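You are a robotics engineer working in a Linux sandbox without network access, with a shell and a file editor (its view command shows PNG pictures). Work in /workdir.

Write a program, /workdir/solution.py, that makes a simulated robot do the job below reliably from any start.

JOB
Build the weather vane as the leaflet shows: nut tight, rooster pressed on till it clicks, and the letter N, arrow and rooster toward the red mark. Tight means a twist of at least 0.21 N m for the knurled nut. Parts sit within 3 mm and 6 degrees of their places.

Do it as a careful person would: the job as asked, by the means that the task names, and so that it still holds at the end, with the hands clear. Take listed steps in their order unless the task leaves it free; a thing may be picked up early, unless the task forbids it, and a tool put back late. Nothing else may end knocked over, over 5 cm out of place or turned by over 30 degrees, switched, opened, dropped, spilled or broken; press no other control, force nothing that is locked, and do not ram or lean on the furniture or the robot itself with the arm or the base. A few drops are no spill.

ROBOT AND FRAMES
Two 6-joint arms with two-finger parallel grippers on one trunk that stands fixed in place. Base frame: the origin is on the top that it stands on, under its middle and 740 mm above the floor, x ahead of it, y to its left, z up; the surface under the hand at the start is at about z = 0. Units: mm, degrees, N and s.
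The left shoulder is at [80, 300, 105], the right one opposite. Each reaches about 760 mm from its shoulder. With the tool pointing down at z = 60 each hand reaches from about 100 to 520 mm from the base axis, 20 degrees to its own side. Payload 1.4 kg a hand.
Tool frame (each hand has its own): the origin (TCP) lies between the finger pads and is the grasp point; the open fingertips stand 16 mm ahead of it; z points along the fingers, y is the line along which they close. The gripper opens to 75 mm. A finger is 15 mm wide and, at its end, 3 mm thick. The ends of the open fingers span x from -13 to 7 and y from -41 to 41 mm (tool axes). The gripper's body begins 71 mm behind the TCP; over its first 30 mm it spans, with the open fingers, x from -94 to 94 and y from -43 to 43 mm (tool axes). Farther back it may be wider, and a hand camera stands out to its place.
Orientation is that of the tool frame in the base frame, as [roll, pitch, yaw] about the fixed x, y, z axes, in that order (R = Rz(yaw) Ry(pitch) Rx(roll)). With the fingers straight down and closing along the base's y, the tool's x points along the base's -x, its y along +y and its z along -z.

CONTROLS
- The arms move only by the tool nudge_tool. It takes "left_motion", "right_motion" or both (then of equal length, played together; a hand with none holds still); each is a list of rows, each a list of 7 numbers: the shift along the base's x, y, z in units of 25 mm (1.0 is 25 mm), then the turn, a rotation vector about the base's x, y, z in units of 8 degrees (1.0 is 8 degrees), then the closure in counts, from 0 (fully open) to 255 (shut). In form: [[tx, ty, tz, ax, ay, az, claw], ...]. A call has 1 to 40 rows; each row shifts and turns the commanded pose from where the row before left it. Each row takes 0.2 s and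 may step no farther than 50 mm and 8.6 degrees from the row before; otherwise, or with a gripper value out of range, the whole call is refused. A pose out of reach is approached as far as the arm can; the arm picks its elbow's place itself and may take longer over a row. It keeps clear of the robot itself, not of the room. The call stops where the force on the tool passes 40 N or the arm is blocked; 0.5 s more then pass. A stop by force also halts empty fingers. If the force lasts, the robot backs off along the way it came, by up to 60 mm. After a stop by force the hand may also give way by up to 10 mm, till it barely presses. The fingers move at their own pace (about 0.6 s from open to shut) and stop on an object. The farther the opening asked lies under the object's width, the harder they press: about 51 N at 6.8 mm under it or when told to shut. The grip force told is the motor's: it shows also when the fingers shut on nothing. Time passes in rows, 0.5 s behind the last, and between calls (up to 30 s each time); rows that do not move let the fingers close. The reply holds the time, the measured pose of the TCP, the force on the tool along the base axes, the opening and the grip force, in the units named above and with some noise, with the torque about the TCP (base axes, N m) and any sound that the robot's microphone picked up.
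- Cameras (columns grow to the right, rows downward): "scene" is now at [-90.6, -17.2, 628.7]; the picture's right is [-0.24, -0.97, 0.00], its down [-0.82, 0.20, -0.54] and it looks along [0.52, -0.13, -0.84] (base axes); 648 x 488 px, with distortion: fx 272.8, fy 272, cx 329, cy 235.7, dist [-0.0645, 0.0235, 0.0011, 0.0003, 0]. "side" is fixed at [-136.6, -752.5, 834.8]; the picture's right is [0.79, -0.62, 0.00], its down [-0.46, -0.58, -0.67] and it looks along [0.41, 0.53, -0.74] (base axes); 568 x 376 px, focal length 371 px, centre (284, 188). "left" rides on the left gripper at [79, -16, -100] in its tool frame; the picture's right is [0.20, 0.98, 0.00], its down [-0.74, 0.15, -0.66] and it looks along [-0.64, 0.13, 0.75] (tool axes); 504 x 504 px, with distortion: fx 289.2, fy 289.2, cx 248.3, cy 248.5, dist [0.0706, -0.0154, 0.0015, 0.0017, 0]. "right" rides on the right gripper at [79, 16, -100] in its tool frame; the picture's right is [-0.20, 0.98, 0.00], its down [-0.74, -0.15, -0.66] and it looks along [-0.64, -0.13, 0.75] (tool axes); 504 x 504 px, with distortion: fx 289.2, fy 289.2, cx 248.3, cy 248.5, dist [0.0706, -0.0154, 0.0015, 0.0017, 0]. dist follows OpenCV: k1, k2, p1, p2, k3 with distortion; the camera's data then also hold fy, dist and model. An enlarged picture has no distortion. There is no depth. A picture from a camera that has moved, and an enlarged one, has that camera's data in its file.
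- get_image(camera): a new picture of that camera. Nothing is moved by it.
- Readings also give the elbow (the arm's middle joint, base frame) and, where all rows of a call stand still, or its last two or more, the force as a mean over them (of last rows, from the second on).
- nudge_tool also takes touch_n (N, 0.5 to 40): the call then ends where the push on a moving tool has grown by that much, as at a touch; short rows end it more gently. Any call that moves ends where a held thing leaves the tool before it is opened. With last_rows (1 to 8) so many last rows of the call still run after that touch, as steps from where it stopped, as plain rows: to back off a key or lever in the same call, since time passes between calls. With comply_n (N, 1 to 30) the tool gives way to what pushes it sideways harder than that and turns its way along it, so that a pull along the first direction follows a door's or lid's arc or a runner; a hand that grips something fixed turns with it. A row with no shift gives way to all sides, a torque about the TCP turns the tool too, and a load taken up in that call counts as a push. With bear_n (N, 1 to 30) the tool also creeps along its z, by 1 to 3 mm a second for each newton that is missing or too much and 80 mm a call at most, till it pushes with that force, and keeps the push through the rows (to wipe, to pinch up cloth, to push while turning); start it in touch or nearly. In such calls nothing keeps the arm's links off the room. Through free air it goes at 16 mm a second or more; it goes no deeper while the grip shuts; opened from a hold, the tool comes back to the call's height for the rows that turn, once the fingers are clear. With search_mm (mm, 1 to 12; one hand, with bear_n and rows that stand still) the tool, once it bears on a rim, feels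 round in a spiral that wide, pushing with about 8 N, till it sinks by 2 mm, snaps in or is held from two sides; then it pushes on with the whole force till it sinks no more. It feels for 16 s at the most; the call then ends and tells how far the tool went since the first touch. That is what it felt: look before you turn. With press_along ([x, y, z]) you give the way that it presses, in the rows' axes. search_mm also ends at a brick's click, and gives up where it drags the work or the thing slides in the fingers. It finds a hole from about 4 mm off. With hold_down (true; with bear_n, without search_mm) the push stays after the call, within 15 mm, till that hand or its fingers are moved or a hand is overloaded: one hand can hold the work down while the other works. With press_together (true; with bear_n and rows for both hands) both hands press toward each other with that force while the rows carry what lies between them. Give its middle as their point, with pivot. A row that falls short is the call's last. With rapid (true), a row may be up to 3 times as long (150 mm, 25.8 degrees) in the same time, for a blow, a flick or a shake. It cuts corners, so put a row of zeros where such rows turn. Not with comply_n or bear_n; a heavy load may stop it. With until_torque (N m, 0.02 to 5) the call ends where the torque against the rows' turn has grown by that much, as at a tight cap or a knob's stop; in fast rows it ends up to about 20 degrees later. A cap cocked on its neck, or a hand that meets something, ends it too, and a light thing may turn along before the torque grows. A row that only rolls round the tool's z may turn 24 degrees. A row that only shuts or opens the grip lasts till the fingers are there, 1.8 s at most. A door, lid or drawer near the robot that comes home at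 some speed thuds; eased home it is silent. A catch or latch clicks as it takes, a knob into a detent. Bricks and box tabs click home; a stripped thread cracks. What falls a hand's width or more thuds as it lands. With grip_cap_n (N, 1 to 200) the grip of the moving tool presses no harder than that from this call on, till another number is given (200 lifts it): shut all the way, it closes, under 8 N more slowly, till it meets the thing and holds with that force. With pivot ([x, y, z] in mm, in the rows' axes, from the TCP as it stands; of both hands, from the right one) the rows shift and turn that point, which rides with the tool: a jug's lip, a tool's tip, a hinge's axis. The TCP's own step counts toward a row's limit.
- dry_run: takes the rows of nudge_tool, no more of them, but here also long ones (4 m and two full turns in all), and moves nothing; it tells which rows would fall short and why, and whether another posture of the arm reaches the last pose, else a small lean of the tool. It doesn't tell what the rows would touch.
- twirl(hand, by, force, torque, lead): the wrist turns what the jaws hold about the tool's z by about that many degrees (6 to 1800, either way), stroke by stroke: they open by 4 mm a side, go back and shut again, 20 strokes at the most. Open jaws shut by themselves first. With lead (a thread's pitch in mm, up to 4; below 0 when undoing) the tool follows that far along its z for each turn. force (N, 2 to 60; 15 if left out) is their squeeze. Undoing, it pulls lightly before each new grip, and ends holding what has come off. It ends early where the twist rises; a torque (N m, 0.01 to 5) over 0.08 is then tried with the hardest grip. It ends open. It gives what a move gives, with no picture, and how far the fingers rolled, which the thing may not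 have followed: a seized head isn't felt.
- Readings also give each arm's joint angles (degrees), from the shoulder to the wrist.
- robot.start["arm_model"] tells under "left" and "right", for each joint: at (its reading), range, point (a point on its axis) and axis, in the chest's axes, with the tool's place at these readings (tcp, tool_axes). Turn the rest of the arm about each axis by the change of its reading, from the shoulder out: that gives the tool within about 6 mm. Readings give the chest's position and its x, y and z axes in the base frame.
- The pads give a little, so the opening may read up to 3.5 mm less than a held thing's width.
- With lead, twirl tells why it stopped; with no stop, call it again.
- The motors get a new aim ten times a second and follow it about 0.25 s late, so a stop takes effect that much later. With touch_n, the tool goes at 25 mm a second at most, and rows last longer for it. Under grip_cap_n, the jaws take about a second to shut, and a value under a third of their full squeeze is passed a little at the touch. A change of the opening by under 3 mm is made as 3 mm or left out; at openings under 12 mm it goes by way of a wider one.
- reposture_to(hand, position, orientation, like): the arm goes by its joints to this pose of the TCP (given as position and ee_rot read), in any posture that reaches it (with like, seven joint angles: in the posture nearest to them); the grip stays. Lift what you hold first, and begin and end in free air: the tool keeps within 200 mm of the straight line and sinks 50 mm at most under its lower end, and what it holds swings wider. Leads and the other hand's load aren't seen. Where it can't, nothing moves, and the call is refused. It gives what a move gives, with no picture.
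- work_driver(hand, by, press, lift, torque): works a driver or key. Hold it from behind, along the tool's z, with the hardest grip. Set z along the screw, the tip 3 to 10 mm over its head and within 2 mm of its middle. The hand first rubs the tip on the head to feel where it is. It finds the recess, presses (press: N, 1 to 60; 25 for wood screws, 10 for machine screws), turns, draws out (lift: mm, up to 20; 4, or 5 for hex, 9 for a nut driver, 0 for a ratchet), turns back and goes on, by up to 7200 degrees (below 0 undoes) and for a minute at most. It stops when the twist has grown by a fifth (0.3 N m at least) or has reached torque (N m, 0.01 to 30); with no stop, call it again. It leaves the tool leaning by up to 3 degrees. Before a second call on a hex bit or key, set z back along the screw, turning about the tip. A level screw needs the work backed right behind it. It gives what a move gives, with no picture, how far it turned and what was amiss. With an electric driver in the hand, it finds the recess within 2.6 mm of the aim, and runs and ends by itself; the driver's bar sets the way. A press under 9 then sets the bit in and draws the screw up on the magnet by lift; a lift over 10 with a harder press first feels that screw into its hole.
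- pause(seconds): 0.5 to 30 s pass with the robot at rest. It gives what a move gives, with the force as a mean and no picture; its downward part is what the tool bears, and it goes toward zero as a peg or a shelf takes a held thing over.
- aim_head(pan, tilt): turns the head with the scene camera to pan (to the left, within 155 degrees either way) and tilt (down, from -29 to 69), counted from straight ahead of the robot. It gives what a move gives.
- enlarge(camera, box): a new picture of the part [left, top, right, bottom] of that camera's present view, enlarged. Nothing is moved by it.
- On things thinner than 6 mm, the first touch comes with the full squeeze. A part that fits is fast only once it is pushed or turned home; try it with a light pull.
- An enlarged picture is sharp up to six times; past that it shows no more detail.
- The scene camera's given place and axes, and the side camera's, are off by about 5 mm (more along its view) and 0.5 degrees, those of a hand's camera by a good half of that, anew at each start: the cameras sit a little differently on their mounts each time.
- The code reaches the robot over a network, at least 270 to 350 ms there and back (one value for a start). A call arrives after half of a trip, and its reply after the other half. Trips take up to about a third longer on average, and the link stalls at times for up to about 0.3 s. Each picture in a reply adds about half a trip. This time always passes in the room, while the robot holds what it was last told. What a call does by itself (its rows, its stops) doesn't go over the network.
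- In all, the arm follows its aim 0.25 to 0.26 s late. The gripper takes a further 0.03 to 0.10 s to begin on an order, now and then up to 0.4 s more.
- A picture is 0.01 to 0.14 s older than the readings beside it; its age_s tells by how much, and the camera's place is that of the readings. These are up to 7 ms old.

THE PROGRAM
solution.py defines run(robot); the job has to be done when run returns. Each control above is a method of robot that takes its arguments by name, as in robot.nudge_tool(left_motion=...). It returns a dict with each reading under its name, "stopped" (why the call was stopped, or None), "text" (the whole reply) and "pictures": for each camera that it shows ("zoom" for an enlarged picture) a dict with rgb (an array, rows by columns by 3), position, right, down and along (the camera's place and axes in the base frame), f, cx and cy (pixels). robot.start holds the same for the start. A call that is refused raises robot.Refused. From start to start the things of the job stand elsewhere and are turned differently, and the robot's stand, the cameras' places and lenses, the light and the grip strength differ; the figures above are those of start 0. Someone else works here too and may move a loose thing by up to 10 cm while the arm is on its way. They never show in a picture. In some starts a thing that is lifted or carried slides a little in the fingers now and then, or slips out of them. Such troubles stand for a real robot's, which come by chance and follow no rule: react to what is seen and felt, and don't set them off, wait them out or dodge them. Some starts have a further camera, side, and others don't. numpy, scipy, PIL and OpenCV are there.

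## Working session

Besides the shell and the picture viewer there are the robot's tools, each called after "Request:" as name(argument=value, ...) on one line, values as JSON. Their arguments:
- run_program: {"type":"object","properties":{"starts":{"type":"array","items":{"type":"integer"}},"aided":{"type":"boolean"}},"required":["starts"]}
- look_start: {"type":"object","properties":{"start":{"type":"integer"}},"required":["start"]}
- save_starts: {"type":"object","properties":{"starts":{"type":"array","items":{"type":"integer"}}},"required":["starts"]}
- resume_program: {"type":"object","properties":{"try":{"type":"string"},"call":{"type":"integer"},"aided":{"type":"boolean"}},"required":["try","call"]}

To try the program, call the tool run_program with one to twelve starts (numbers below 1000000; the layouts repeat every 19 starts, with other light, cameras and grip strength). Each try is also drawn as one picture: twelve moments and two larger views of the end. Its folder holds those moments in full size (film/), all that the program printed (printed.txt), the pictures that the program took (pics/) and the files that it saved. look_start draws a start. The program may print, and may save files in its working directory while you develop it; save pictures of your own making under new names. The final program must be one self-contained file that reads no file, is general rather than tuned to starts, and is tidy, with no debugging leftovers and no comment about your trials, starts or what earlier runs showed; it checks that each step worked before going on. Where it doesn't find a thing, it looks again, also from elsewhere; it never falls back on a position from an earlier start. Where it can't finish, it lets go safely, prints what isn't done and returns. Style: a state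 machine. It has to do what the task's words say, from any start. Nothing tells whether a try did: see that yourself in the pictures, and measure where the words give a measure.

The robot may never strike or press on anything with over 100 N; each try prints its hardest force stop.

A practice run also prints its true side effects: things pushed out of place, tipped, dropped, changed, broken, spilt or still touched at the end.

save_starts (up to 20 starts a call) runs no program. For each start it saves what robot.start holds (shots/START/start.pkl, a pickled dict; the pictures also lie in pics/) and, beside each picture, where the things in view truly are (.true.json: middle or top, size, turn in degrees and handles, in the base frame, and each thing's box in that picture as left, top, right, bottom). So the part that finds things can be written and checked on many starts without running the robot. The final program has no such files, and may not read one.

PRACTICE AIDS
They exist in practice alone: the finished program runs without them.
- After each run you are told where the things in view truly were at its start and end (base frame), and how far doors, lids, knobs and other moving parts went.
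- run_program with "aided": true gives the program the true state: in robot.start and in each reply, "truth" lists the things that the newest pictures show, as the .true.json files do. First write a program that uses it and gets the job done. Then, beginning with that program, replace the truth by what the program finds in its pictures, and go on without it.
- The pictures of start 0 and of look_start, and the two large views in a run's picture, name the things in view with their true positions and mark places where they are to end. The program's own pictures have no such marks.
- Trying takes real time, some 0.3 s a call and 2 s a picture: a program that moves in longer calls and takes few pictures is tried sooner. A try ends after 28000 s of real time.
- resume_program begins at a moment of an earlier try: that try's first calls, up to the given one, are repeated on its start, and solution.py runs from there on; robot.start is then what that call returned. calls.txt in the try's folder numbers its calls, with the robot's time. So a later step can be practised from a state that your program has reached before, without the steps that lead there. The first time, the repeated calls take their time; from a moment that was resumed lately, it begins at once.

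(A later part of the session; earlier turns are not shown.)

```bash
cd /workdir && cat src/s55_grips.py
```

```text
# ---------------------------------------------------------------- the leaflet's steps and how each part can be held

ANY_TURN = range(0, 360, 15)
QUARTERS = (0, 90, 180, 270)
MAST_TIP = 176
SIDEWAYS = (82, 90, 104, 118, 132, -48, -62, -76, -90, -104)  # tilts for parts that lie on their side
STANDOFF = shift(z=-50)
HOVER = 12  # how far over its berth a part is brought
DETOUR, HAND_OVER = 2, 3  # the costs of setting a part down on its way, and of passing it from hand to hand


class Hold:
    """A grip on a part: the tool's pose in the part's frame, the part's width there, and how unwelcome the grip is.

    Only a firm hold will do for putting the part in its final place.
    """

    def __init__(self, name, tool, width, spare, cost, firm):
        self.name, self.tool, self.width, self.cost, self.firm = name, tool, width, cost, firm
        self.opening = min(width + spare, 75)

    def tightness(self):
        """The cost of how near the open hand comes to the part itself; it is infinite where they would touch."""
        points = as_balls(carry(inverse(self.tool), SHAPES[self.name].hull(4)), 0)
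        hand, body = (gaps(balls, points).min() for balls in (hand_balls("right", self.opening), BODY_BALLS))
        return max(1 - body / 22, 0) ** 2 if hand > 1.5 and body > 7 else np.inf

    @functools.lru_cache(None)
    def shortfall(self, height):
        """How far above its seat, at this height on the mast, the hand has to stop before its palm meets the tip."""
        balls = place_balls(self.tool[:3, 3] + height * UP, self.tool[:3, :3], BODY_BALLS)
        rises = np.arange(0, 200, 2)
        apart = SHAPES["mast"].solids[-1].distance(balls[:, :3] + rises[:, None, None] * UP) - balls[:, 3]
        return rises[np.argmax(apart.min(1) > 4)]


def holds(name, centres, yaws, tilts, aheads, width, spare=24, best=35, cost=0.0, firm=True, slant=0):
    """A family of holds; the first centre, the first depth and the best tilt are the most welcome."""
    return [Hold(name, pose(ry(slant), centre) @ tool_pose((0, 0, 0), yaw, tilt) @ shift(z=-ahead), width, spare,
                 cost + 0.1 * k + 0.15 * n + abs(abs(tilt) - best) / 80, firm)
            for k, centre in enumerate(centres) for yaw in yaws for tilt in tilts for n, ahead in enumerate(aheads)]


def heights(*zs, x=0.0):
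    return [(x, 0, z) for z in zs]


def all_round(thickness, face, *spans):
    """Families of holds from any side for a flat part that has fallen: by its faces at a point, or across a span.

    A span is a middle (x, z), a width and its slant from level; the fingertips stay just clear of what the part lies on.
    """
    yield [face], (0, 180), range(-165, 181, 15), (4, 12, 20), thickness, 14, 30, 2, False
    for (x, z, width, slant), tilt in itertools.product(spans, range(-165, 181, 15)):
        cosine, sine = np.abs(rz(tilt)[:2, 0])
        aheads = [15 + (clear - thickness / 2 + 6 * cosine) / sine for clear in (1.4, 2.6)] if sine > 0.7 else [10]
        yield [(x, 0, z)], (90, 270), [tilt], aheads, width, 12, 90, 2, True, slant


def end_to_end(height, ahead):
    """Families of holds on the two ends of a round part that lies on its side."""
    return [(heights(height / 2), [90], [0], [ahead], height, 18, 0, 3, False, 90)]


def resting(shape, rot):
    """A shape's pose when it lies on the table like this, with its middle over the origin."""
    points = shape.hull(2) @ rot.T
    return pose(rot, -np.r_[(points.min(0) + points.max(0))[:2] / 2, points[:, 2].min()])


class Part:
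    """A step of the leaflet: the part goes to its seat on the host, which it first meets at the entry height above it.

    It looks the same at the given turns, and after a fall it lies tipped by one of the given angles. In its slot on the
    holder it has so much play that the fingers may meet it at one of the skews, and turn it as they shut.
    The awkward holds are kept for when it has fallen.
    """

    def __init__(self, name, host, seat, entry, same, tipped, *families, awkward=(), skews=()):
        self.name, self.host, self.seat, self.entry, self.same, self.skews = name, host, seat, entry, same, skews
        self.holds, self.awkward = ([hold for family in some for hold in holds(name, *family)] for some in (families, awkward))
        self.rests = [resting(SHAPES[name], rx(angle)) for angle in tipped]
        self.size = max(norm(carry(rest, SHAPES[name].hull())[:, :2]).max() for rest in self.rests)
        self.colour = int(SHAPES[name].sharp[0, 12])
        ends = [np.eye(4)] + [pose(rx(180), SHAPES[name].hull()[:, 2].max() * UP)] * SHAPES[name].round
        self.symmetries = np.array([end @ spin(turn) for end in ends for turn in same])


def on_mast(name, height, same, tipped, *families, awkward=()):
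    return Part(name, "mast", shift(z=height), MAST_TIP - height, same, tipped, *families, awkward=awkward)


def on_cross(name, bearing, turn, edges, same=(0,)):
    """A letter is held by its faces or by its edges, which lie at these two places along it."""
    return Part(name, "cross", spin(bearing) @ shift(85.2, 0, 18) @ spin(turn - bearing), 13, same, (90, -90),
                (heights(22, 16), (0, 180), range(-20, 72, 4), (4, 9), 6, 24, 30),
                (heights(17, x=np.mean(edges)), (90, 270), range(-20, 72, 4), (6, 10), np.ptp(edges), 15, 33, 0.3),
                awkward=all_round(6.2, (0, 0, 22), (0, 4, 29.8, 0), (0, -8.5, 10, 0), (np.mean(edges), 36, np.ptp(edges), 0),
                                  (14.5, 21.3, 42.3, 90), (-14.5, 21.3, 42.3, 90)))


TILTS = [*range(-30, 76, 4), *SIDEWAYS]
PARTS = {part.name: part for part in (
    Part("mast", "base", shift(z=55.5), 32, QUARTERS, [93.7],
         (heights(60, 45, 75, 90, 105), [0], range(24, 92, 4), (0, 10), 12, 28, 62),
         awkward=[(heights(50, 80, 110), [0], (*SIDEWAYS[1:], -118), (10, 13), 12, 18, 62, 1)]),
    on_mast("sleeve", 5, ANY_TURN, (0, 90), (heights(16), [0], TILTS, [5], 28), awkward=end_to_end(25, 8)),
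    on_mast("large ball", 30, ANY_TURN, (0, 35, 55, 72, 90), (heights(25), [0], TILTS, [3], 56), awkward=end_to_end(50.2, 0)),
    on_mast("cross", 80, QUARTERS, (0, 180), (heights(18), [0], TILTS, [11], 24.8),
            ([(45, 0, 4), (64, 0, 4)], (0, 180), (0, 20, 40, 140, 160, 180, 200), [11], 7.7, 24, 20, 1, False)),
    on_cross("S", 180, 0, (-14.9, 15)), on_cross("N", 0, 0, (-15, 15)),
    on_cross("W", 90, 90, (-20.2, 20.2), (0, 180)), on_cross("E", 270, 90, (-13.2, 14.8)),
    on_mast("small ball", 104, ANY_TURN, (0, 48, 70, 90), (heights(16), [0], TILTS, [5], 40), awkward=end_to_end(31.8, 2)),
    on_mast("nut", 142, ANY_TURN, (0, 90), (heights(9), [0], TILTS, [12], 30.7, 24, 30), awkward=end_to_end(14, 8)),
    on_mast("arrow", 150, (0,), (0, 90, -90), (heights(39), (90, 270), TILTS, [9], 21.8, 24, 40),
            (heights(22), (0, 180), TILTS, [6], 21.7, 24, 30, 0.3),
            ([(55, 0, 24), (-48, 0, 24)], (0, 180), range(-30, 50, 10), [6], 7.6, 24, 20, 1, False),
            awkward=all_round(7.6, (70, 0, 24), (40, 24, 7.6, 90), (-35, 24, 7.6, 90), (85, 24, 7.6, 90), (-95, 24, 37.8, 90))),
    Part("rooster", "arrow", shift(z=46), 12, (0,), (90, -90),
         (heights(40, 33, 47, 27), (0, 180), range(22, 80, 2), (4, 9, 14), 8, 24, 50),
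         ([(23, 0, 70), (-27, 0, 72)], (0, 180), range(-20, 70, 10), [8], 8, 24, 30, 1, False),
         awkward=all_round(7.9, (0, 0, 40), (22.1, 64, 19.5, 12), (0, 39, 32, 90), (0, -7, 14, 0), (0, 3, 25.9, 0)), skews=(-8, -4, 4, 8)))}


# ---------------------------------------------------------------- choosing arm, hold and way

class Berth:
    """Where a part can be put: a seat on a host (None is the table), met at the entry height, with its turns' costs.

    A part that is not to stand upright there has a rest. At a berth that is aloft, the other hand takes it over.
    """

    def __init__(self, host, seat, entry, turns, final=False, rest=np.eye(4), aloft=False):
        self.host, self.seat, self.entry, self.turns = host, seat, entry, turns
        self.final, self.rest, self.aloft = final, rest, aloft

    def pose(self):
        return self.host.pose() @ self.seat if self.host else self.seat

    def place(self, turn=0):
        """The pose of a part that has been put here."""
        return self.pose() @ spin(turn) @ self.rest

    def threaded(self):
        return self.host is not None and self.host.name == "mast"

    def mouth(self):
        """The height over the seat at which the host ends."""
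        return self.entry if self.threaded() else 0

    def shortfall(self, hold):
        return hold.shortfall(self.seat[2, 3]) if self.threaded() else 0

    def deep_enough(self, hold):
        """The height over the seat from which a part that is let go finds the rest of its way."""
        return self.shortfall(hold) + 8 if self.threaded() else 0.5 * self.entry

    def receive(self, thing, turn):
        """The thing has been put here; a turn that makes no difference to it is left out."""
        seat = self.seat if self.host and turn in PARTS[thing.name].same else self.seat @ spin(turn)
        thing.put(self.host, seat @ self.rest, (0.5, 0.5, 0.7, 1.2, 1.2, 2.5) if self.host else ON_TABLE, self.entry)


class End:
    """One end of a carry for one arm: for each hold, the ways (lists of tool poses) by which that end can be served."""

    def __init__(self, arm, space, holds, turns, ways, costs, spare=None, least=3.5):
        self.space, self.holds, self.turns, self.spare, self.least, self.known = space, holds, list(turns), spare, least, {}
        self.joints, room = backward(arm.hand, ways), arm.room(ways).min(-1)
        twisted = np.square(self.joints[..., 4:] / 100).sum(-1).max(-1)
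        self.costs = np.where(room > least, costs + 2 * np.maximum(1 - room / 18, 0) ** 2 + 0.5 * twisted, np.inf)
        self.bounds = self.costs.min(1)

    def best(self, k):
        """The least cost for a hold, now with clearance, and the turn that has it."""
        if k not in self.known:
            hold, best = self.holds[k], (np.inf, None)
            for n in np.argsort(self.costs[k]):
                if self.costs[k, n] < best[0] - 0.05 and self.costs[k, n] + hold.tightness < best[0] - 0.05:
                    gap = hold.opening if self.spare is None else min(hold.width + self.spare, 75)
                    clear = self.space.clearance(self.joints[k, n], gap, 4).min()
                    cost = self.costs[k, n] + hold.tightness + 2 * max(1 - clear / 20, 0) ** 2
                    if clear > self.least and cost < best[0]:
                        best = cost, self.turns[n]
            self.known[k] = best
        return self.known[k]

    def varied(self, count=None):
        """The best among so many first holds as (cost, hold, turn), without those that are much like a better one."""
        kept = []
        for cost, k in sorted((self.best(k)[0] + hold.cost, k) for k, hold in enumerate(self.holds[:count])):
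            if cost < np.inf and all(norm(difference(self.holds[k].tool, other.tool)) > 14 for _, other, _ in kept):
                kept.append((cost, self.holds[k], self.best(k)[1]))
        return kept


def approach(grips):
    return [grips @ STANDOFF, grips @ shift(z=-22), grips]


def pick_end(arm, space, part, holds, where, entry, costs):
    """The turns of this end are sides: a frame in which the part looks the same, and a skew."""
    sides = list(itertools.product(part.symmetries, (0, *part.skews) if entry > 0 else [0]))
    frames = np.array([where @ symmetry @ spin(skew) for symmetry, skew in sides])
    grips = frames @ np.array([hold.tool for hold in holds])[:, None]
    ways = np.stack([*approach(grips), shift(z=entry + 10) @ grips], 2)
    return End(arm, space, holds, sides, ways, np.add(costs, [abs(skew) / 6 for _, skew in sides]))


def place_end(arm, space, holds, berth, least=3.5):
    goals = about(berth.pose(), berth.turns, berth.rest @ np.array([hold.tool for hold in holds])[:, None])
    shortfalls = np.array([[berth.shortfall(hold)] for hold in holds])
    low, high = goals.copy(), shift(z=berth.entry + 10) @ goals
    low[..., 2, 3] += shortfalls
    ways = np.stack([high, (low + high) / 2, low, low @ shift(z=-35)], 2)
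    unfit = np.array([[np.inf if berth.final and not hold.firm else 0] for hold in holds])
    return End(arm, space, holds, berth.turns, ways, shortfalls / 25 + unfit + list(berth.turns.values()), 12, least)


class Leg:
    """One carry: which arm takes the part, with which hold, from which side, to which berth and at which turn there."""

    def __init__(self, cost=np.inf, arm=None, hold=None, side=None, berth=None, turn=0):
        self.cost, self.arm, self.hold, self.side, self.berth, self.turn = cost, arm, hold, side, berth, turn


def price(leg):
    return leg.cost


def best_leg(picks, places, berth, limit=np.inf):
    """The cheapest carry between two ends, each given for both arms; its cost is infinite if none is under the limit."""
    best = Leg()
    options = [(pick.bounds[k] + places[arm].bounds[k] + hold.cost, arm.hand, k, arm, hold)
               for arm, pick in picks.items() for k, hold in enumerate(pick.holds)]
    for bound, _, k, arm, hold in sorted(options):
        if bound >= min(best.cost, limit):
            break
        first, side = picks[arm].best(k)
        if first + places[arm].bounds[k] + hold.cost < min(best.cost, limit):
            second, turn = places[arm].best(k)
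            if first + second + hold.cost < min(best.cost, limit):
                best = Leg(first + second + hold.cost, arm, hold, side, berth, turn)
    return best


def table_places(rig, thing, rest):
    """Clear places for a part with this rest on the table, the best first."""
    solids, points = rig.solids(thing) + STAND, carry(rest, thing.shape.hull(15))
    same = PARTS[thing.name].same if lean(rest) < 1 else (0,)
    found = []
    for spot, turn in itertools.product(grid(range(220, 580, 50), range(-500, 501, 50), 0), range(0, 360 // len(same), 30)):
        seat = pose(rz(turn), spot)
        if (clear := min(solid.distance(carry(seat, points)).min() for solid in solids)) > 25:
            cost = norm(spot - rig.things["base"].pose()[:3, 3] / 2 - (150, 0, 0)) / 8 - min(clear, 70)
            found.append((cost, Berth(None, seat, 0, dict.fromkeys(same, 0), rest=rest)))
    return [berth for _, berth in sorted(found, key=lambda entry: entry[0])[:80]]


def resting_places(rig, part):
    """Berths at which a part can be stood up, to be taken again in another way."""
    holder = rig.things["holder"]
    if part.name in LETTER_OUTLINES:
        return [Berth(holder, SLOTS["mast"] @ spin(turn), 13, {0: 0}) for turn in ANY_TURN]
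    if part.name in SLOTS:
        return [Berth(holder, SLOTS[part.name], part.entry, {turn: 0}) for turn in (0, 180)]
    return table_places(rig, rig.things[part.name], np.eye(4))


def lying_places(rig, part):
    for rest in part.rests:
        if abs(lean(rest) - 90) < 5:
            yield from table_places(rig, rig.things[part.name], rest)


@functools.lru_cache
def meeting_poses(hand):
    """Poses at which a hand may hold a part out to the other hand."""
    options = grid((190, 260, 330, 400), (-110, -40, 30), (150, 220, 290), (20, 50, 80, 110), (15, 40, 65), (0, -45, 45, -90, 90))
    return np.array([tool_pose((x, y * SIDE[hand], z), yaw * SIDE[hand], tilt) @ spin(roll) for x, y, z, yaw, tilt, roll in options])


def meeting(giver, taker, given, taken, solids):
    """The cost and the part's pose of the best place where the two hands can hold it like this at the same time."""
    tools = meeting_poses(giver.hand)
    places = tools @ inverse(given.tool)
    grips = np.stack(approach(places @ taken.tool), 1)
    room = np.minimum(giver.room(tools), taker.room(grips).min(1))
    costs = np.where(room > 8, 2 * np.maximum(1 - room / 35, 0) ** 2 + 0.3 * (1 - places[:, 2, 2]), np.inf)
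    load = as_balls(carry(inverse(given.tool), SHAPES[given.name].hull(10)), 3)
    space = Space(giver.hand, given.opening, solids, load=load, floor=LOW_THINGS)
    for k in np.argsort(costs)[:min(np.isfinite(costs).sum(), 120)]:
        joints = backward(giver.hand, np.array(approach(tools[k])))
        if space.clearance(joints).min() > 25:
            other = Space(taker.hand, taken.opening, solids, joints[2:], other_gap=given.width)
            if other.clearance(backward(taker.hand, grips[k])).min() > 9:
                return costs[k], places[k]
    return np.inf, None


def hands_apart(given, taken):
    """The distance between two hands that hold the same part, the second one with its fingers open."""
    first, second = (place_balls(hold.tool[:3, 3], hold.tool[:3, :3], hand_balls("right", gap))
                     for hold, gap in ((given, given.width), (taken, taken.opening)))
    return gaps(first, second).min()


def best_hand_over(rig, picks, places, solids, limit=np.inf):
    """The cheapest carry to a place in the air from which the other hand brings the part to the second end."""
    best = Leg()
    for giver, pick in picks.items():
        taker, usual = rig.other(giver), len(PARTS[pick.holds[0].name].holds)
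        pairs = [(first + second + HAND_OVER, given, side, taken) for (first, given, side), (second, taken, _)
                 in itertools.product(pick.varied(), places[taker].varied(usual)) if hands_apart(given, taken) > 13]
        for cost, given, side, taken in sorted(pairs, key=lambda pair: pair[0])[:40]:
            more, where = meeting(giver, taker, given, taken, solids) if cost + 0.5 < limit else (np.inf, None)
            if cost + more < limit:
                berth = Berth(None, shift(*where[:3, 3] - HOVER * UP), 0, {0: 0}, rest=pose(where[:3, :3]), aloft=True)
                best, limit = Leg(cost + more, giver, given, side, berth), cost + more
    return best


class Way:
    """Plans how a part gets from where it is to a berth; holds like those of the shunned legs are avoided."""

    def __init__(self, rig, part, shunned):
        self.rig, self.part, self.shunned, thing = rig, part, shunned, rig.things[part.name]
        fallen = thing.parent is None and (lean(thing.pose()) > 10 or part.name in SLOTS)
        self.holds = part.holds + part.awkward if fallen else part.holds
        if isinstance(giver := thing.parent, Arm):
            taker = rig.other(giver)
            beside = Space(taker.hand, 75, self.solids(), [giver.true_joints()], other_gap=giver.gap)
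            self.source = self.picks(self.holds, thing.pose(), -10, {taker: beside})
        else:
            self.source = self.picks(self.holds, thing.pose(), thing.entry, self.spaces())

    def solids(self):
        return self.rig.solids(self.rig.things[self.part.name])

    def spaces(self):
        return {arm: Space(arm.hand, 75, self.solids()) for arm in self.rig.arms.values()}

    def picks(self, holds, where, entry, spaces):
        def dislike(arm, hold):
            return 2 * sum(leg.arm is arm and norm(difference(leg.hold.tool, hold.tool)) < 14 for leg in self.shunned)

        return {arm: pick_end(arm, space, self.part, holds, where, entry, [[dislike(arm, hold)] for hold in holds])
                for arm, space in spaces.items()}

    def places(self, berth):
        return {arm: place_end(arm, space, self.holds, berth) for arm, space in self.spaces().items()}

    def first_leg(self, goal, limit=np.inf):
        """A carry straight to the goal or, where that is much easier, to a rest or the other hand; it costs the whole way."""
        target = self.places(goal)
        best, least = best_leg(self.source, target, goal, limit), min(end.bounds.min() for end in target.values())
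        if least == np.inf:
            return best
        for berth in resting_places(self.rig, self.part):
            if (spare := min(best.cost - 0.1, limit) - DETOUR) < least + 0.5:
                break
            if (first := best_leg(self.source, self.places(berth), berth, spare - least)).arm:
                onward = self.picks(self.part.holds, berth.place(), berth.entry, self.spaces())
                first.cost += DETOUR + best_leg(onward, target, goal, spare - first.cost).cost
                best = min(best, first, key=price)
        if min(best.cost, limit) > least + HAND_OVER + 1.5:
            best = min(best, best_hand_over(self.rig, self.source, target, self.solids(), min(best.cost, limit)), key=price)
        return best

    def legs(self, goal):
        """The first leg to the goal; then those by which the part is at least stood up, or laid in the open."""
        yield self.first_leg(goal)
        if not any(end.varied() for end in self.source.values()):
            return
        berths = resting_places(self.rig, self.part)
        yield from (best_leg(self.source, self.places(berth), berth) for berth in berths)
        yield from (best_hand_over(self.rig, self.source, self.places(berth), self.solids()) for berth in berths[:12:3] + berths[1:2])
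        yield from (best_leg(self.source, self.places(berth), berth) for berth in lying_places(self.rig, self.part))

    def next_leg(self, goal):
        return next((leg for leg in self.legs(goal) if leg.arm), None)


def openness(solids, spots):
    """How wide a cone over each of these spots is free for a hand; 1 is open ground."""
    rises = np.array([25, 55, 100, 140])
    return np.min([solid.distance(spots[:, None] + rises[:, None] * UP) / rises for solid in solids], (0, 2)).clip(max=1)


def shoves(rig, thing):
    """Pushes that take a part toward open ground, drawn at random: cost, the tool's first pose, its gap, and the shift."""
    points, solids = carry(thing.pose(), thing.shape.hull(3)), rig.solids(thing) + STAND
    middle, lengths = np.r_[points.mean(0)[:2], 0], np.arange(0, 121, 10)
    for frame in (pose(rz(bearing), middle) for bearing in range(0, 360, 10)):
        shifts, local = lengths[:, None] * frame[:3, 0], carry(inverse(frame), points)
        clear = np.min([solid.distance(points + shifts[:, None] + 2 * UP) for solid in solids], (0, 2))
        spots = middle + shifts + points[:, 2].min() * UP
        gains = openness(solids, spots) + lengths / 1500 - shoulder_distance(spots).clip(450) / 500
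        useful = np.flatnonzero(np.cumprod(clear > min(clear[0] - 1, 0)) * (gains > gains[0] + 0.04))
        lane = local[np.abs(local[:, 1]) < 9]
        rear = lane[lane[:, 0] < lane[:, 0].min() + 8].min(0) * (1, 0, 1)
        for k in rig.random.choice(useful, 500) if len(useful) else ():
            yaw, sway = rig.random.uniform(0, 360), rig.random.normal(size=3) * (18, 18, 0)
            tool, gap = pose(from_rotvec(sway)) @ tool_pose((0, 0, 0), yaw), 16 if abs(wrap(yaw, 180)) < 25 else 0
            tips = carry(tool, grid((-8, 5.5), (-gap / 2 - 3, gap / 2 + 3), 15.5))
            at = rear + (-6, 0, rig.random.uniform(1.5, 3.5)) - (tips[:, 0].max(), tips[:, 1].mean(), tips[:, 2].min())
            yield norm(sway) / 300 - gap / 100 + gains[0] - gains[k], frame @ shift(*at) @ tool, gap, shifts[k]


def plan_shove(rig, thing):
    """A leg that puts the fingertips behind a part, and the shift by which they push it."""
    spaces = {arm: Space(arm.hand, 75, rig.solids(thing)) for arm in rig.arms.values()}
    for (_, tool, gap, push), arm in itertools.product(sorted(shoves(rig, thing), key=lambda shove: shove[0]), spaces):
        way = np.array(approach(tool) + [shift(*push * share) @ tool for share in (0.25, 0.5, 0.75, 1)])
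        if arm.room(way).min() > 5 and spaces[arm].clearance(backward(arm.hand, way), gap, 4).min() > 4:
            hold = Hold(thing.name, inverse(thing.pose()) @ tool, gap, 0, 0, False)
            if hold.tightness < np.inf:
                return Leg(0, arm, hold, (np.eye(4), 0)), push
    raise Trouble(f"no hand can get at the {thing.name}")


def plan_placing(rig, leg, berths):
    """The leg once more, for the hold as it has turned out, to the first of the berths that is in reach."""
    arm, hold = leg.arm, copy.copy(leg.hold)
    hold.tool = inverse(arm.load.relative())
    space = Space(arm.hand, 75, rig.solids(arm.load))
    for berth in berths:
        cost, turn = place_end(arm, space, [hold], berth, -1).best(0)
        if turn is not None:
            return Leg(cost, arm, hold, None, berth, turn)
    raise Trouble(f"the {arm.load.name} cannot be put anywhere")
```

```bash
cd /workdir && cat src/s58_search.py src/s59_hunt.py
```

```text
# ---------------------------------------------------------------- looking at things and finding them

IN_SLOT = (0.6, 0.6, 0.5, 1.5, 1.5, 2)
TIPPY = {"arrow": np.array([0, 0, 1, 3, 3, 0])}  # on the table it may rest on its hub alone or sink onto its head
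REACH = 680  # from a shoulder
OBSTACLES = ("can", "leaflet", "stand")
FOLDED, RAISED = (-25, 92, 70, 0, 0), (20, 45, 70, 0, 0)


def park(rig, arm, swing=40, posture=FOLDED):
    """Takes the arm up high at its own side."""
    options = np.array([(-SIDE[arm.hand] * (swing + more), *posture) for more in (0, 15, -15, 30, -30)], float)
    joints = options[np.argmax(np.minimum(rig.space(arm).clearance(options), 38))]
    if np.abs(arm.true_joints() - joints).max() > 8:
        rig.travel(arm, forward(arm.hand, joints), None if arm.load else 75)


def look(rig, camera, doubts, around=None, margin=8, least=0.55):
    """One enlarged picture of some things, each with its doubt; returns those that were seen."""
    view = rig.picture(camera, np.vstack([thing.points() for thing in doubts]) if around is None else around, margin)
    return [thing for thing, doubt in doubts.items() if rig.observe(camera, view, thing, doubt, least)]


def facing(camera, point, yaw, tilt, distance, roll=0):
    """The tool pose at which the hand's camera has a point in good view."""
    where = tool_pose((0, 0, 0), yaw, tilt) @ spin(roll)
    return shift(*point - carry(where @ camera.seat(), unit((0, -0.3, 1)) * distance)) @ where


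def bearing_of(vector):
    return np.arctan2(vector[1], vector[0]) / DEG


def go_to_see(rig, arm, points, options, costs, postures=()):
    """Takes a free hand's camera to the cheapest of the options (for facing) that shows the points, if any does."""
    camera = rig.cameras[arm.hand]
    poses = np.array([facing(camera, points.mean(0), *option) for option in options])
    joints = backward(arm.hand, poses)
    space, faces = rig.space(arm, 75, postures), rig.faces(arm)
    best, least = None, np.inf
    for k in np.argsort(costs, kind="stable"):
        if costs[k] < least and joint_room(arm.hand, joints[k]) > 7 and space.clearance(joints[k])[0] > 30:
            eye = inverse(poses[k] @ camera.seat())
            cost = costs[k] + 4 * hidden(carry(eye, points), carry(eye, faces), 25).mean()
            if cost < least:
                best, least = poses[k], cost
    if best is not None:
        rig.travel(arm, best, 75)
        return camera


def views_of(rig, arm, points, *wishes):
    """Takes a hand's camera to views near the wished ones (yaw from straight out, tilt, distance), one after the other."""
    changes = np.vstack([grid((0, -20, 20, -45, 45), (0, -12, 12, -25, 25, 40), (0, 50, 110, 180), 0),
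                         grid((-60, -30, 0, 30, 60), (0, 15, 30), (-60, 0, 60), (-100, 100))])
    for wish in wishes:
        options = changes + (*wish, 0) + (bearing_of(points.mean(0) - SHOULDER[arm.hand]), 0, 0, 0)
        if camera := go_to_see(rig, arm, points, options, norm(changes / (20, 12, 50, 30))):
            yield camera


def close_views(rig, points, *wishes):
    """Views of the points by the hand that is better placed for it, or else by the other."""
    camera = None
    for arm in sorted(rig.arms.values(), key=lambda arm: abs(norm(points.mean(0) - SHOULDER[arm.hand]) - 370)):
        if camera is None:
            park(rig, rig.other(arm))
            for camera in views_of(rig, arm, points, *wishes):
                yield camera


def all_views(rig, things):
    """Cameras on the table: the head's, with the arms at several places so that nothing stays behind them, and the hands'."""
    for aside in (None, (40, FOLDED), (15, RAISED), (85, FOLDED)):
        for arm in rig.arms.values() if aside else ():
            park(rig, arm, *aside)
        for pan in (-15, -60, 35):
            rig.note(rig.robot.aim_head(pan=pan, tilt=58))
            yield rig.cameras["scene"]
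        for thing in things if aside else ():
            if thing.lost and thing.hint:
                thing.hint = 0
                yield from close_views(rig, thing.points(), (0, 10, 330))
    for shoulder, bearing, reach in itertools.product(SHOULDER.values(), (-80, -40, 0, 40, 80), (420, 220)):
        yield from close_views(rig, shoulder * (1, 1, 0) + rz(bearing)[:, 0] * reach + circle(60, 20), (0, 15, 330))


def scan(rig, camera, things):
    """Searches one wide picture for things that stand on the table; each find is checked in an enlarged picture."""
    view, eye = rig.picture(camera), camera.pose()
    maps = colour_maps(view, eye, uncovered(view, eye, rig.faces()))
    for thing in things:
        obstacle = thing.name in OBSTACLES
        more = [np.c_[carry(other.anchor, LOOKS[name][:, :3]), LOOKS[name][:, 3:]]
                for name, other in rig.things.items() if other.parent is thing and name in LOOKS]
        free = maps * uncovered(view, eye, rig.faces())
        for score, where in candidates(view, eye, free, PATTERNS[thing.name], np.inf if obstacle else REACH, more):
            if score > (0.7 if obstacle else 0.55):
                before = thing.anchor
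                thing.put(None, where, ON_TABLE + TIPPY.get(thing.name, 0))
                if obstacle or look(rig, camera, {thing: None}, margin=25, least=0.42 if more and score > 0.75 else 0.5):
                    rig.belief.loosen(thing.name, (3, 3, 0.3, 0.1, 0.1, 0.7))
                    break
                thing.anchor, thing.lost = before, True
            if not obstacle:
                thing.suspect(where, score)
        if not thing.lost and not obstacle:
            rig.fence.admit(thing.pose()[:3, 3])


def search(rig, things, first=()):
    """Looks for lost things, with the first cameras and then from ever more places; obstacles may well be absent."""
    for count, camera in enumerate(itertools.chain(first, all_views(rig, things))):
        scan(rig, camera, [thing for thing in things if thing.lost])
        missing = [thing.name for thing in things if thing.lost and (thing.name not in OBSTACLES or count < 5)]
        if not missing:
            return
    raise Trouble("nowhere to be seen: " + ", ".join(missing))


def redness(view, eye, faces, base):
    """How red a picture is where the mark of a base with this pose would be, beside its white letter."""
    points = carry(eye @ base, grid((44, 46), (-14, -12, 12, 14), 14).tolist() + [(x, 0, 14) for x in (70, 72, 74)])
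    points = points[view.shows(view.project(points)) & ~hidden(points, faces)]
    if len(points) < 3:
        return np.nan
    red, green, blue = np.log(sample(view.rgb, view.project(points)[None])[0] + 8.0).T
    return np.median(red - 2 * green + blue)


def calibrate(rig):
    """Learns the arms' errors by looking at the base from several sides, and makes sure on which side its red mark is."""
    base, north = rig.things["base"], 0
    for arm in rig.arms.values():
        mounted, seen = False, 0
        park(rig, rig.other(arm))
        for camera in views_of(rig, arm, carry(base.pose(), circle(40, 20)),
                               (0, 15, 260), (-55, 15, 230), (0, 45, 220), (55, 15, 230), (0, -10, 230)):
            mounted = mounted or rig.calibrate_camera(arm)
            view = rig.picture(camera, base.points(), 15 if seen else 50)
            if rig.observe(camera, view, base, least=0.5):
                seen += 1
                eye = inverse(camera.pose())
                here, there = (redness(view, eye, carry(eye, rig.faces()), base.pose() @ spin(turn)) for turn in (0, 180))
                north += np.nan_to_num(here - there)
        if seen < 2:
            raise Trouble(f"the {arm.hand} hand's camera did not find the base")
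    if north < 0:
        base.pass_to(None, spin(180))


# ---------------------------------------------------------------- finding a part that has fallen or been moved

GROUNDS = ("base", "holder", "stand")  # flat things on which a part may come to lie
LYING = np.array([2, 2, 3, 3, 3, 3])


def grounds_at(rig, points):
    """The base or the holder, if these points are on it or next to it."""
    return [thing for thing in map(rig.things.get, GROUNDS[:2]) if thing.solids()[0].distance(points).min() < 25]


def open_pixels(rig, view, eye):
    """Which pixels of a picture may show a lost part."""
    return uncovered(view, eye, rig.faces(*(rig.things[name] for name in GROUNDS)))


def blots(rig, camera, part, near, tried):
    """Places within reach where a picture shows the part's colour and nothing is known to be, each with its worth."""
    view, eye, base = rig.picture(camera), camera.pose(), SHAPES["base"].faces
    alike = base if part.colour == COPPER else base[base[..., 2].max(1) > 15]
    free = open_pixels(rig, view, eye) & uncovered(view, eye, carry(rig.things["base"].pose(), alike))
    free = cv2.erode(free, np.ones((5, 5), np.uint8))
    spots = grid(range(-100, 750, 4), range(-900, 900, 4), 12)
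    shown = read(view, eye, (colour_maps(view, eye, free) > 0) * free, spots, part.colour).astype(np.float32)
    shown *= shoulder_distance(spots) < REACH + 60
    for solid in STAND + rig.things["leaflet"].solids() + rig.things["can"].solids():
        shown *= solid.distance(spots) > 5
    density = cv2.GaussianBlur(shown.reshape(-1, 450), (0, 0), part.size / 10).ravel()
    worth = np.where(density > 0.02, np.minimum(density * 4, 0.5) + density / 4 - norm((spots - near)[:, :2]) / 1000, -np.inf)
    for spot in tried:
        worth[norm(spots - spot) < part.size + 10] -= 0.4
    while worth.max() > -1:
        close = norm(spots - spots[worth.argmax()]) < 1.5 * part.size + 15
        yield worth.max(), np.average(spots[close], 0, shown[close] + 1e-6)
        worth[close] = -np.inf


class Site:
    """Pictures of the place where a part seems to lie, sampled at the cells of a box so that many poses can be tried."""

    def __init__(self, part, spot):
        self.part, self.shape, self.sights = part, SHAPES[part.name], []
        self.cell, self.spot = np.clip(part.size / 11, 2, 4.5), np.r_[spot[:2], 0]
        self.reach, self.rise = int((24 + 0.55 * part.size) / self.cell), int(32 / self.cell)
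        self.points = self.shape.hull(3)
        self.middle = (self.points.min(0) + self.points.max(0)) / 2
        self.marks = self.middle + part.size * np.diag([not self.shape.round, not self.shape.round, 1])
        self.span = int(norm(self.points - self.middle).max() / self.cell) + 3
        self.extent = self.spot + circle(self.reach * self.cell + part.size, 15)
        self.sparse, stride = copy.copy(self.shape), len(self.shape.sharp) // 120 + 1
        self.sparse.sharp, self.sparse.smooth = self.shape.sharp[::stride], self.shape.smooth[::stride]

    def add(self, view, eye, faces, free):
        """Notes for each cell and each of twelve directions how much this picture looks like an edge of the part there."""
        side = np.arange(-self.reach - self.span, self.reach + self.span + 1)
        cells = grid(np.arange(-3, 2 * self.span + self.rise), side, side)[:, ::-1] * self.cell + self.spot
        wide = np.ones((2 * int(0.6 * self.cell * view.focal[0] / norm(eye[:3, 3] - self.spot)) + 1,) * 2, np.uint8)
        colour = cv2.dilate(colour_maps(view, eye, free)[self.part.colour], wide, iterations=2)
        maps = [(cv2.dilate(response * free, wide) * (0.75 + 0.25 * colour) - 0.25) * free for response in view.responses(1)]
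        volume = (read(view, eye, np.array(maps), cells, slice(None)) * 100).astype(np.int8).reshape(12, -1, len(side), len(side))
        windows = np.lib.stride_tricks.sliding_window_view(volume, (self.rise, *[2 * self.reach + 1] * 2), (1, 2, 3))
        self.sights.append((view, inverse(eye), carry(inverse(eye), faces), windows))

    def best_place(self, rot):
        """The score and the pose of the part's best place when it is turned like this."""
        where, total = pose(rot, self.spot - np.r_[(rot @ self.middle)[:2], (self.points @ rot[2]).min()]), 0
        for _, eye, _, windows in self.sights:
            points, normals, _, _ = self.sparse.outline_from(inverse(eye @ where)[:3, 3])
            x, y = (eye[:2, :3] @ rot) @ normals.T
            cells = np.round((carry(where, points) - self.spot) / self.cell).astype(int) + (self.span, self.span, 3)
            total += windows[(np.round(np.arctan2(y, x) / DEG / 15).astype(int) % 12, *cells.T[::-1])].sum(0, np.int16)
        z, y, x = np.unravel_index(total.argmax(), total.shape)
        return total.max(), shift(*np.array([x - self.reach, y - self.reach, z]) * self.cell) @ where

    def guesses(self, random):
        """Likely poses, the best first: turns are drawn, mostly near the natural rests, and then near the best so far."""
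        rests = np.array([rest[:3, :3] for rest in self.part.rests + [np.eye(4)]])
        rots, found = rz(random.uniform(0, 360, 1500)) @ rests[random.integers(len(rests), size=1500)], []
        spread = random.choice((3, 12, 25, 80), (1500, 1))
        for count, repeats, step in ((100, 7, 7), (40, 10, 3), (8, 0, 0)):
            rots = Rotation.from_rotvec(random.normal(size=(len(rots), 3)) * spread * DEG).as_matrix() @ rots
            ranked, found = sorted(found + [self.best_place(rot) for rot in rots], key=lambda entry: -entry[0]), []
            marks = np.zeros((0, 3, 3))
            for score, where in ranked:
                if len(found) < count and (norm(marks - carry(where, self.marks)).max(1) > 2.5 * self.cell).all():
                    found.append((score, where))
                    marks = np.vstack([marks, [carry(where, self.marks)]])
            rots, spread = np.repeat([where[:3, :3] for _, where in found], repeats, 0), step
        return [where for _, where in found]

    def fit(self, where):
        """The evidence for a pose in all the pictures, the share of its edges that are found, and the refined pose."""
        covariance, matches = np.diag(np.square([self.cell] * 3 + [4, 4, 4])), []
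        for view, eye, faces, _ in self.sights:
            turn = np.kron(np.eye(2), eye[:3, :3])
            mine, noise = turn @ covariance @ turn.T, np.diag(np.square([1, 1, 1, 0.5, 0.5, 0.5]))
            matches.append(match := Match(view, self.shape, eye @ where, mine + noise, faces))
            where = moved(where, turn.T @ mine @ np.linalg.solve(mine + noise, difference(match.pose, eye @ where)))
            gain = mine @ np.linalg.solve(np.eye(6) + match.information @ (mine + noise), match.information)
            covariance = turn.T @ (mine - gain @ mine) @ turn
        found, counts = np.array([(match.found, match.count) for match in matches]).T
        return (found - 0.5) @ counts, found @ counts / (counts.sum() + 10), where

    def best(self, random):
        """The share of edges found, and the pose, for the way of lying that has the most evidence."""
        return max((self.fit(where) for where in self.guesses(random)), key=lambda fit: fit[0])[1:]


def make_sure(rig, part, spot):
    """Looks closely from several sides at a spot; if the part lies there, its pose is known afterwards."""
    thing, site = rig.things[part.name], Site(part, spot)
    thing.forget()
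    thing.suspect(shift(*spot) @ part.rests[0], 1)
    for camera in close_views(rig, site.extent, (0, 0, 190 + part.size), *[(yaw, 20, 170 + part.size) for yaw in (-55, 55)]):
        view = rig.picture(camera, site.extent, 0)
        for ground in grounds_at(rig, site.extent):
            rig.observe(camera, view, ground, LOOSE.get(ground.name))
        site.add(view, camera.pose(), rig.faces(), open_pixels(rig, view, camera.pose()))
        if len(site.sights) > 1:
            found, where = site.best(rig.random)
            if found < 0.5:
                break
        if len(site.sights) > 2:
            thing.put(None, where, LYING)
            if found > 0.6 and look(rig, camera, {thing: None}, margin=20):
                lies_flat(rig, part)
                rig.fence.admit(where[:3, 3])
                return True
    thing.forget()
    return False


def lies_flat(rig, part):
    """A part that seems to lie on the table in one of its natural ways is taken to do so exactly."""
    thing = rig.things[part.name]
    where = thing.pose()
    if thing.points()[:, 2].min() < 3.5:
        ups = np.array([(rest @ symmetry)[2, :3] for rest in part.rests for symmetry in part.symmetries])
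        up = where[:3, :3] @ ups[np.argmax(ups @ where[2, :3])]
        flat = up[2] > np.cos(3 * DEG) and not (thing.shape.sphere and abs(where[2, 2]) < 0.9)
        if flat:
            middle = thing.points().mean(0)
            where = shift(*middle) @ pose(from_rotvec(np.cross(up, UP) / DEG)) @ shift(*-middle) @ where
        where = shift(z=-carry(where, thing.shape.hull(2))[:, 2].min()) @ where
        rig.belief.learn(thing.pose, where, np.diag([0, 0, 4, flat, flat, 0]))


def hunt(rig, part, near, first):
    """Finds a part that was lost near a place, with the first cameras and then from ever more places."""
    tried, near = [], near * (1, 1, 0)
    rig.things[part.name].forget()
    above = close_views(rig, near + circle(90, 10), (0, 5, 330))
    for count, camera in enumerate(itertools.chain(first, above, all_views(rig, []))):
        for worth, spot in [*itertools.islice(blots(rig, camera, part, near, tried), 2)]:
            if worth > 0.5 - count / 25:
                tried.append(spot)
                if make_sure(rig, part, spot):
                    return
    raise Trouble(f"the {part.name} is nowhere to be seen")
```

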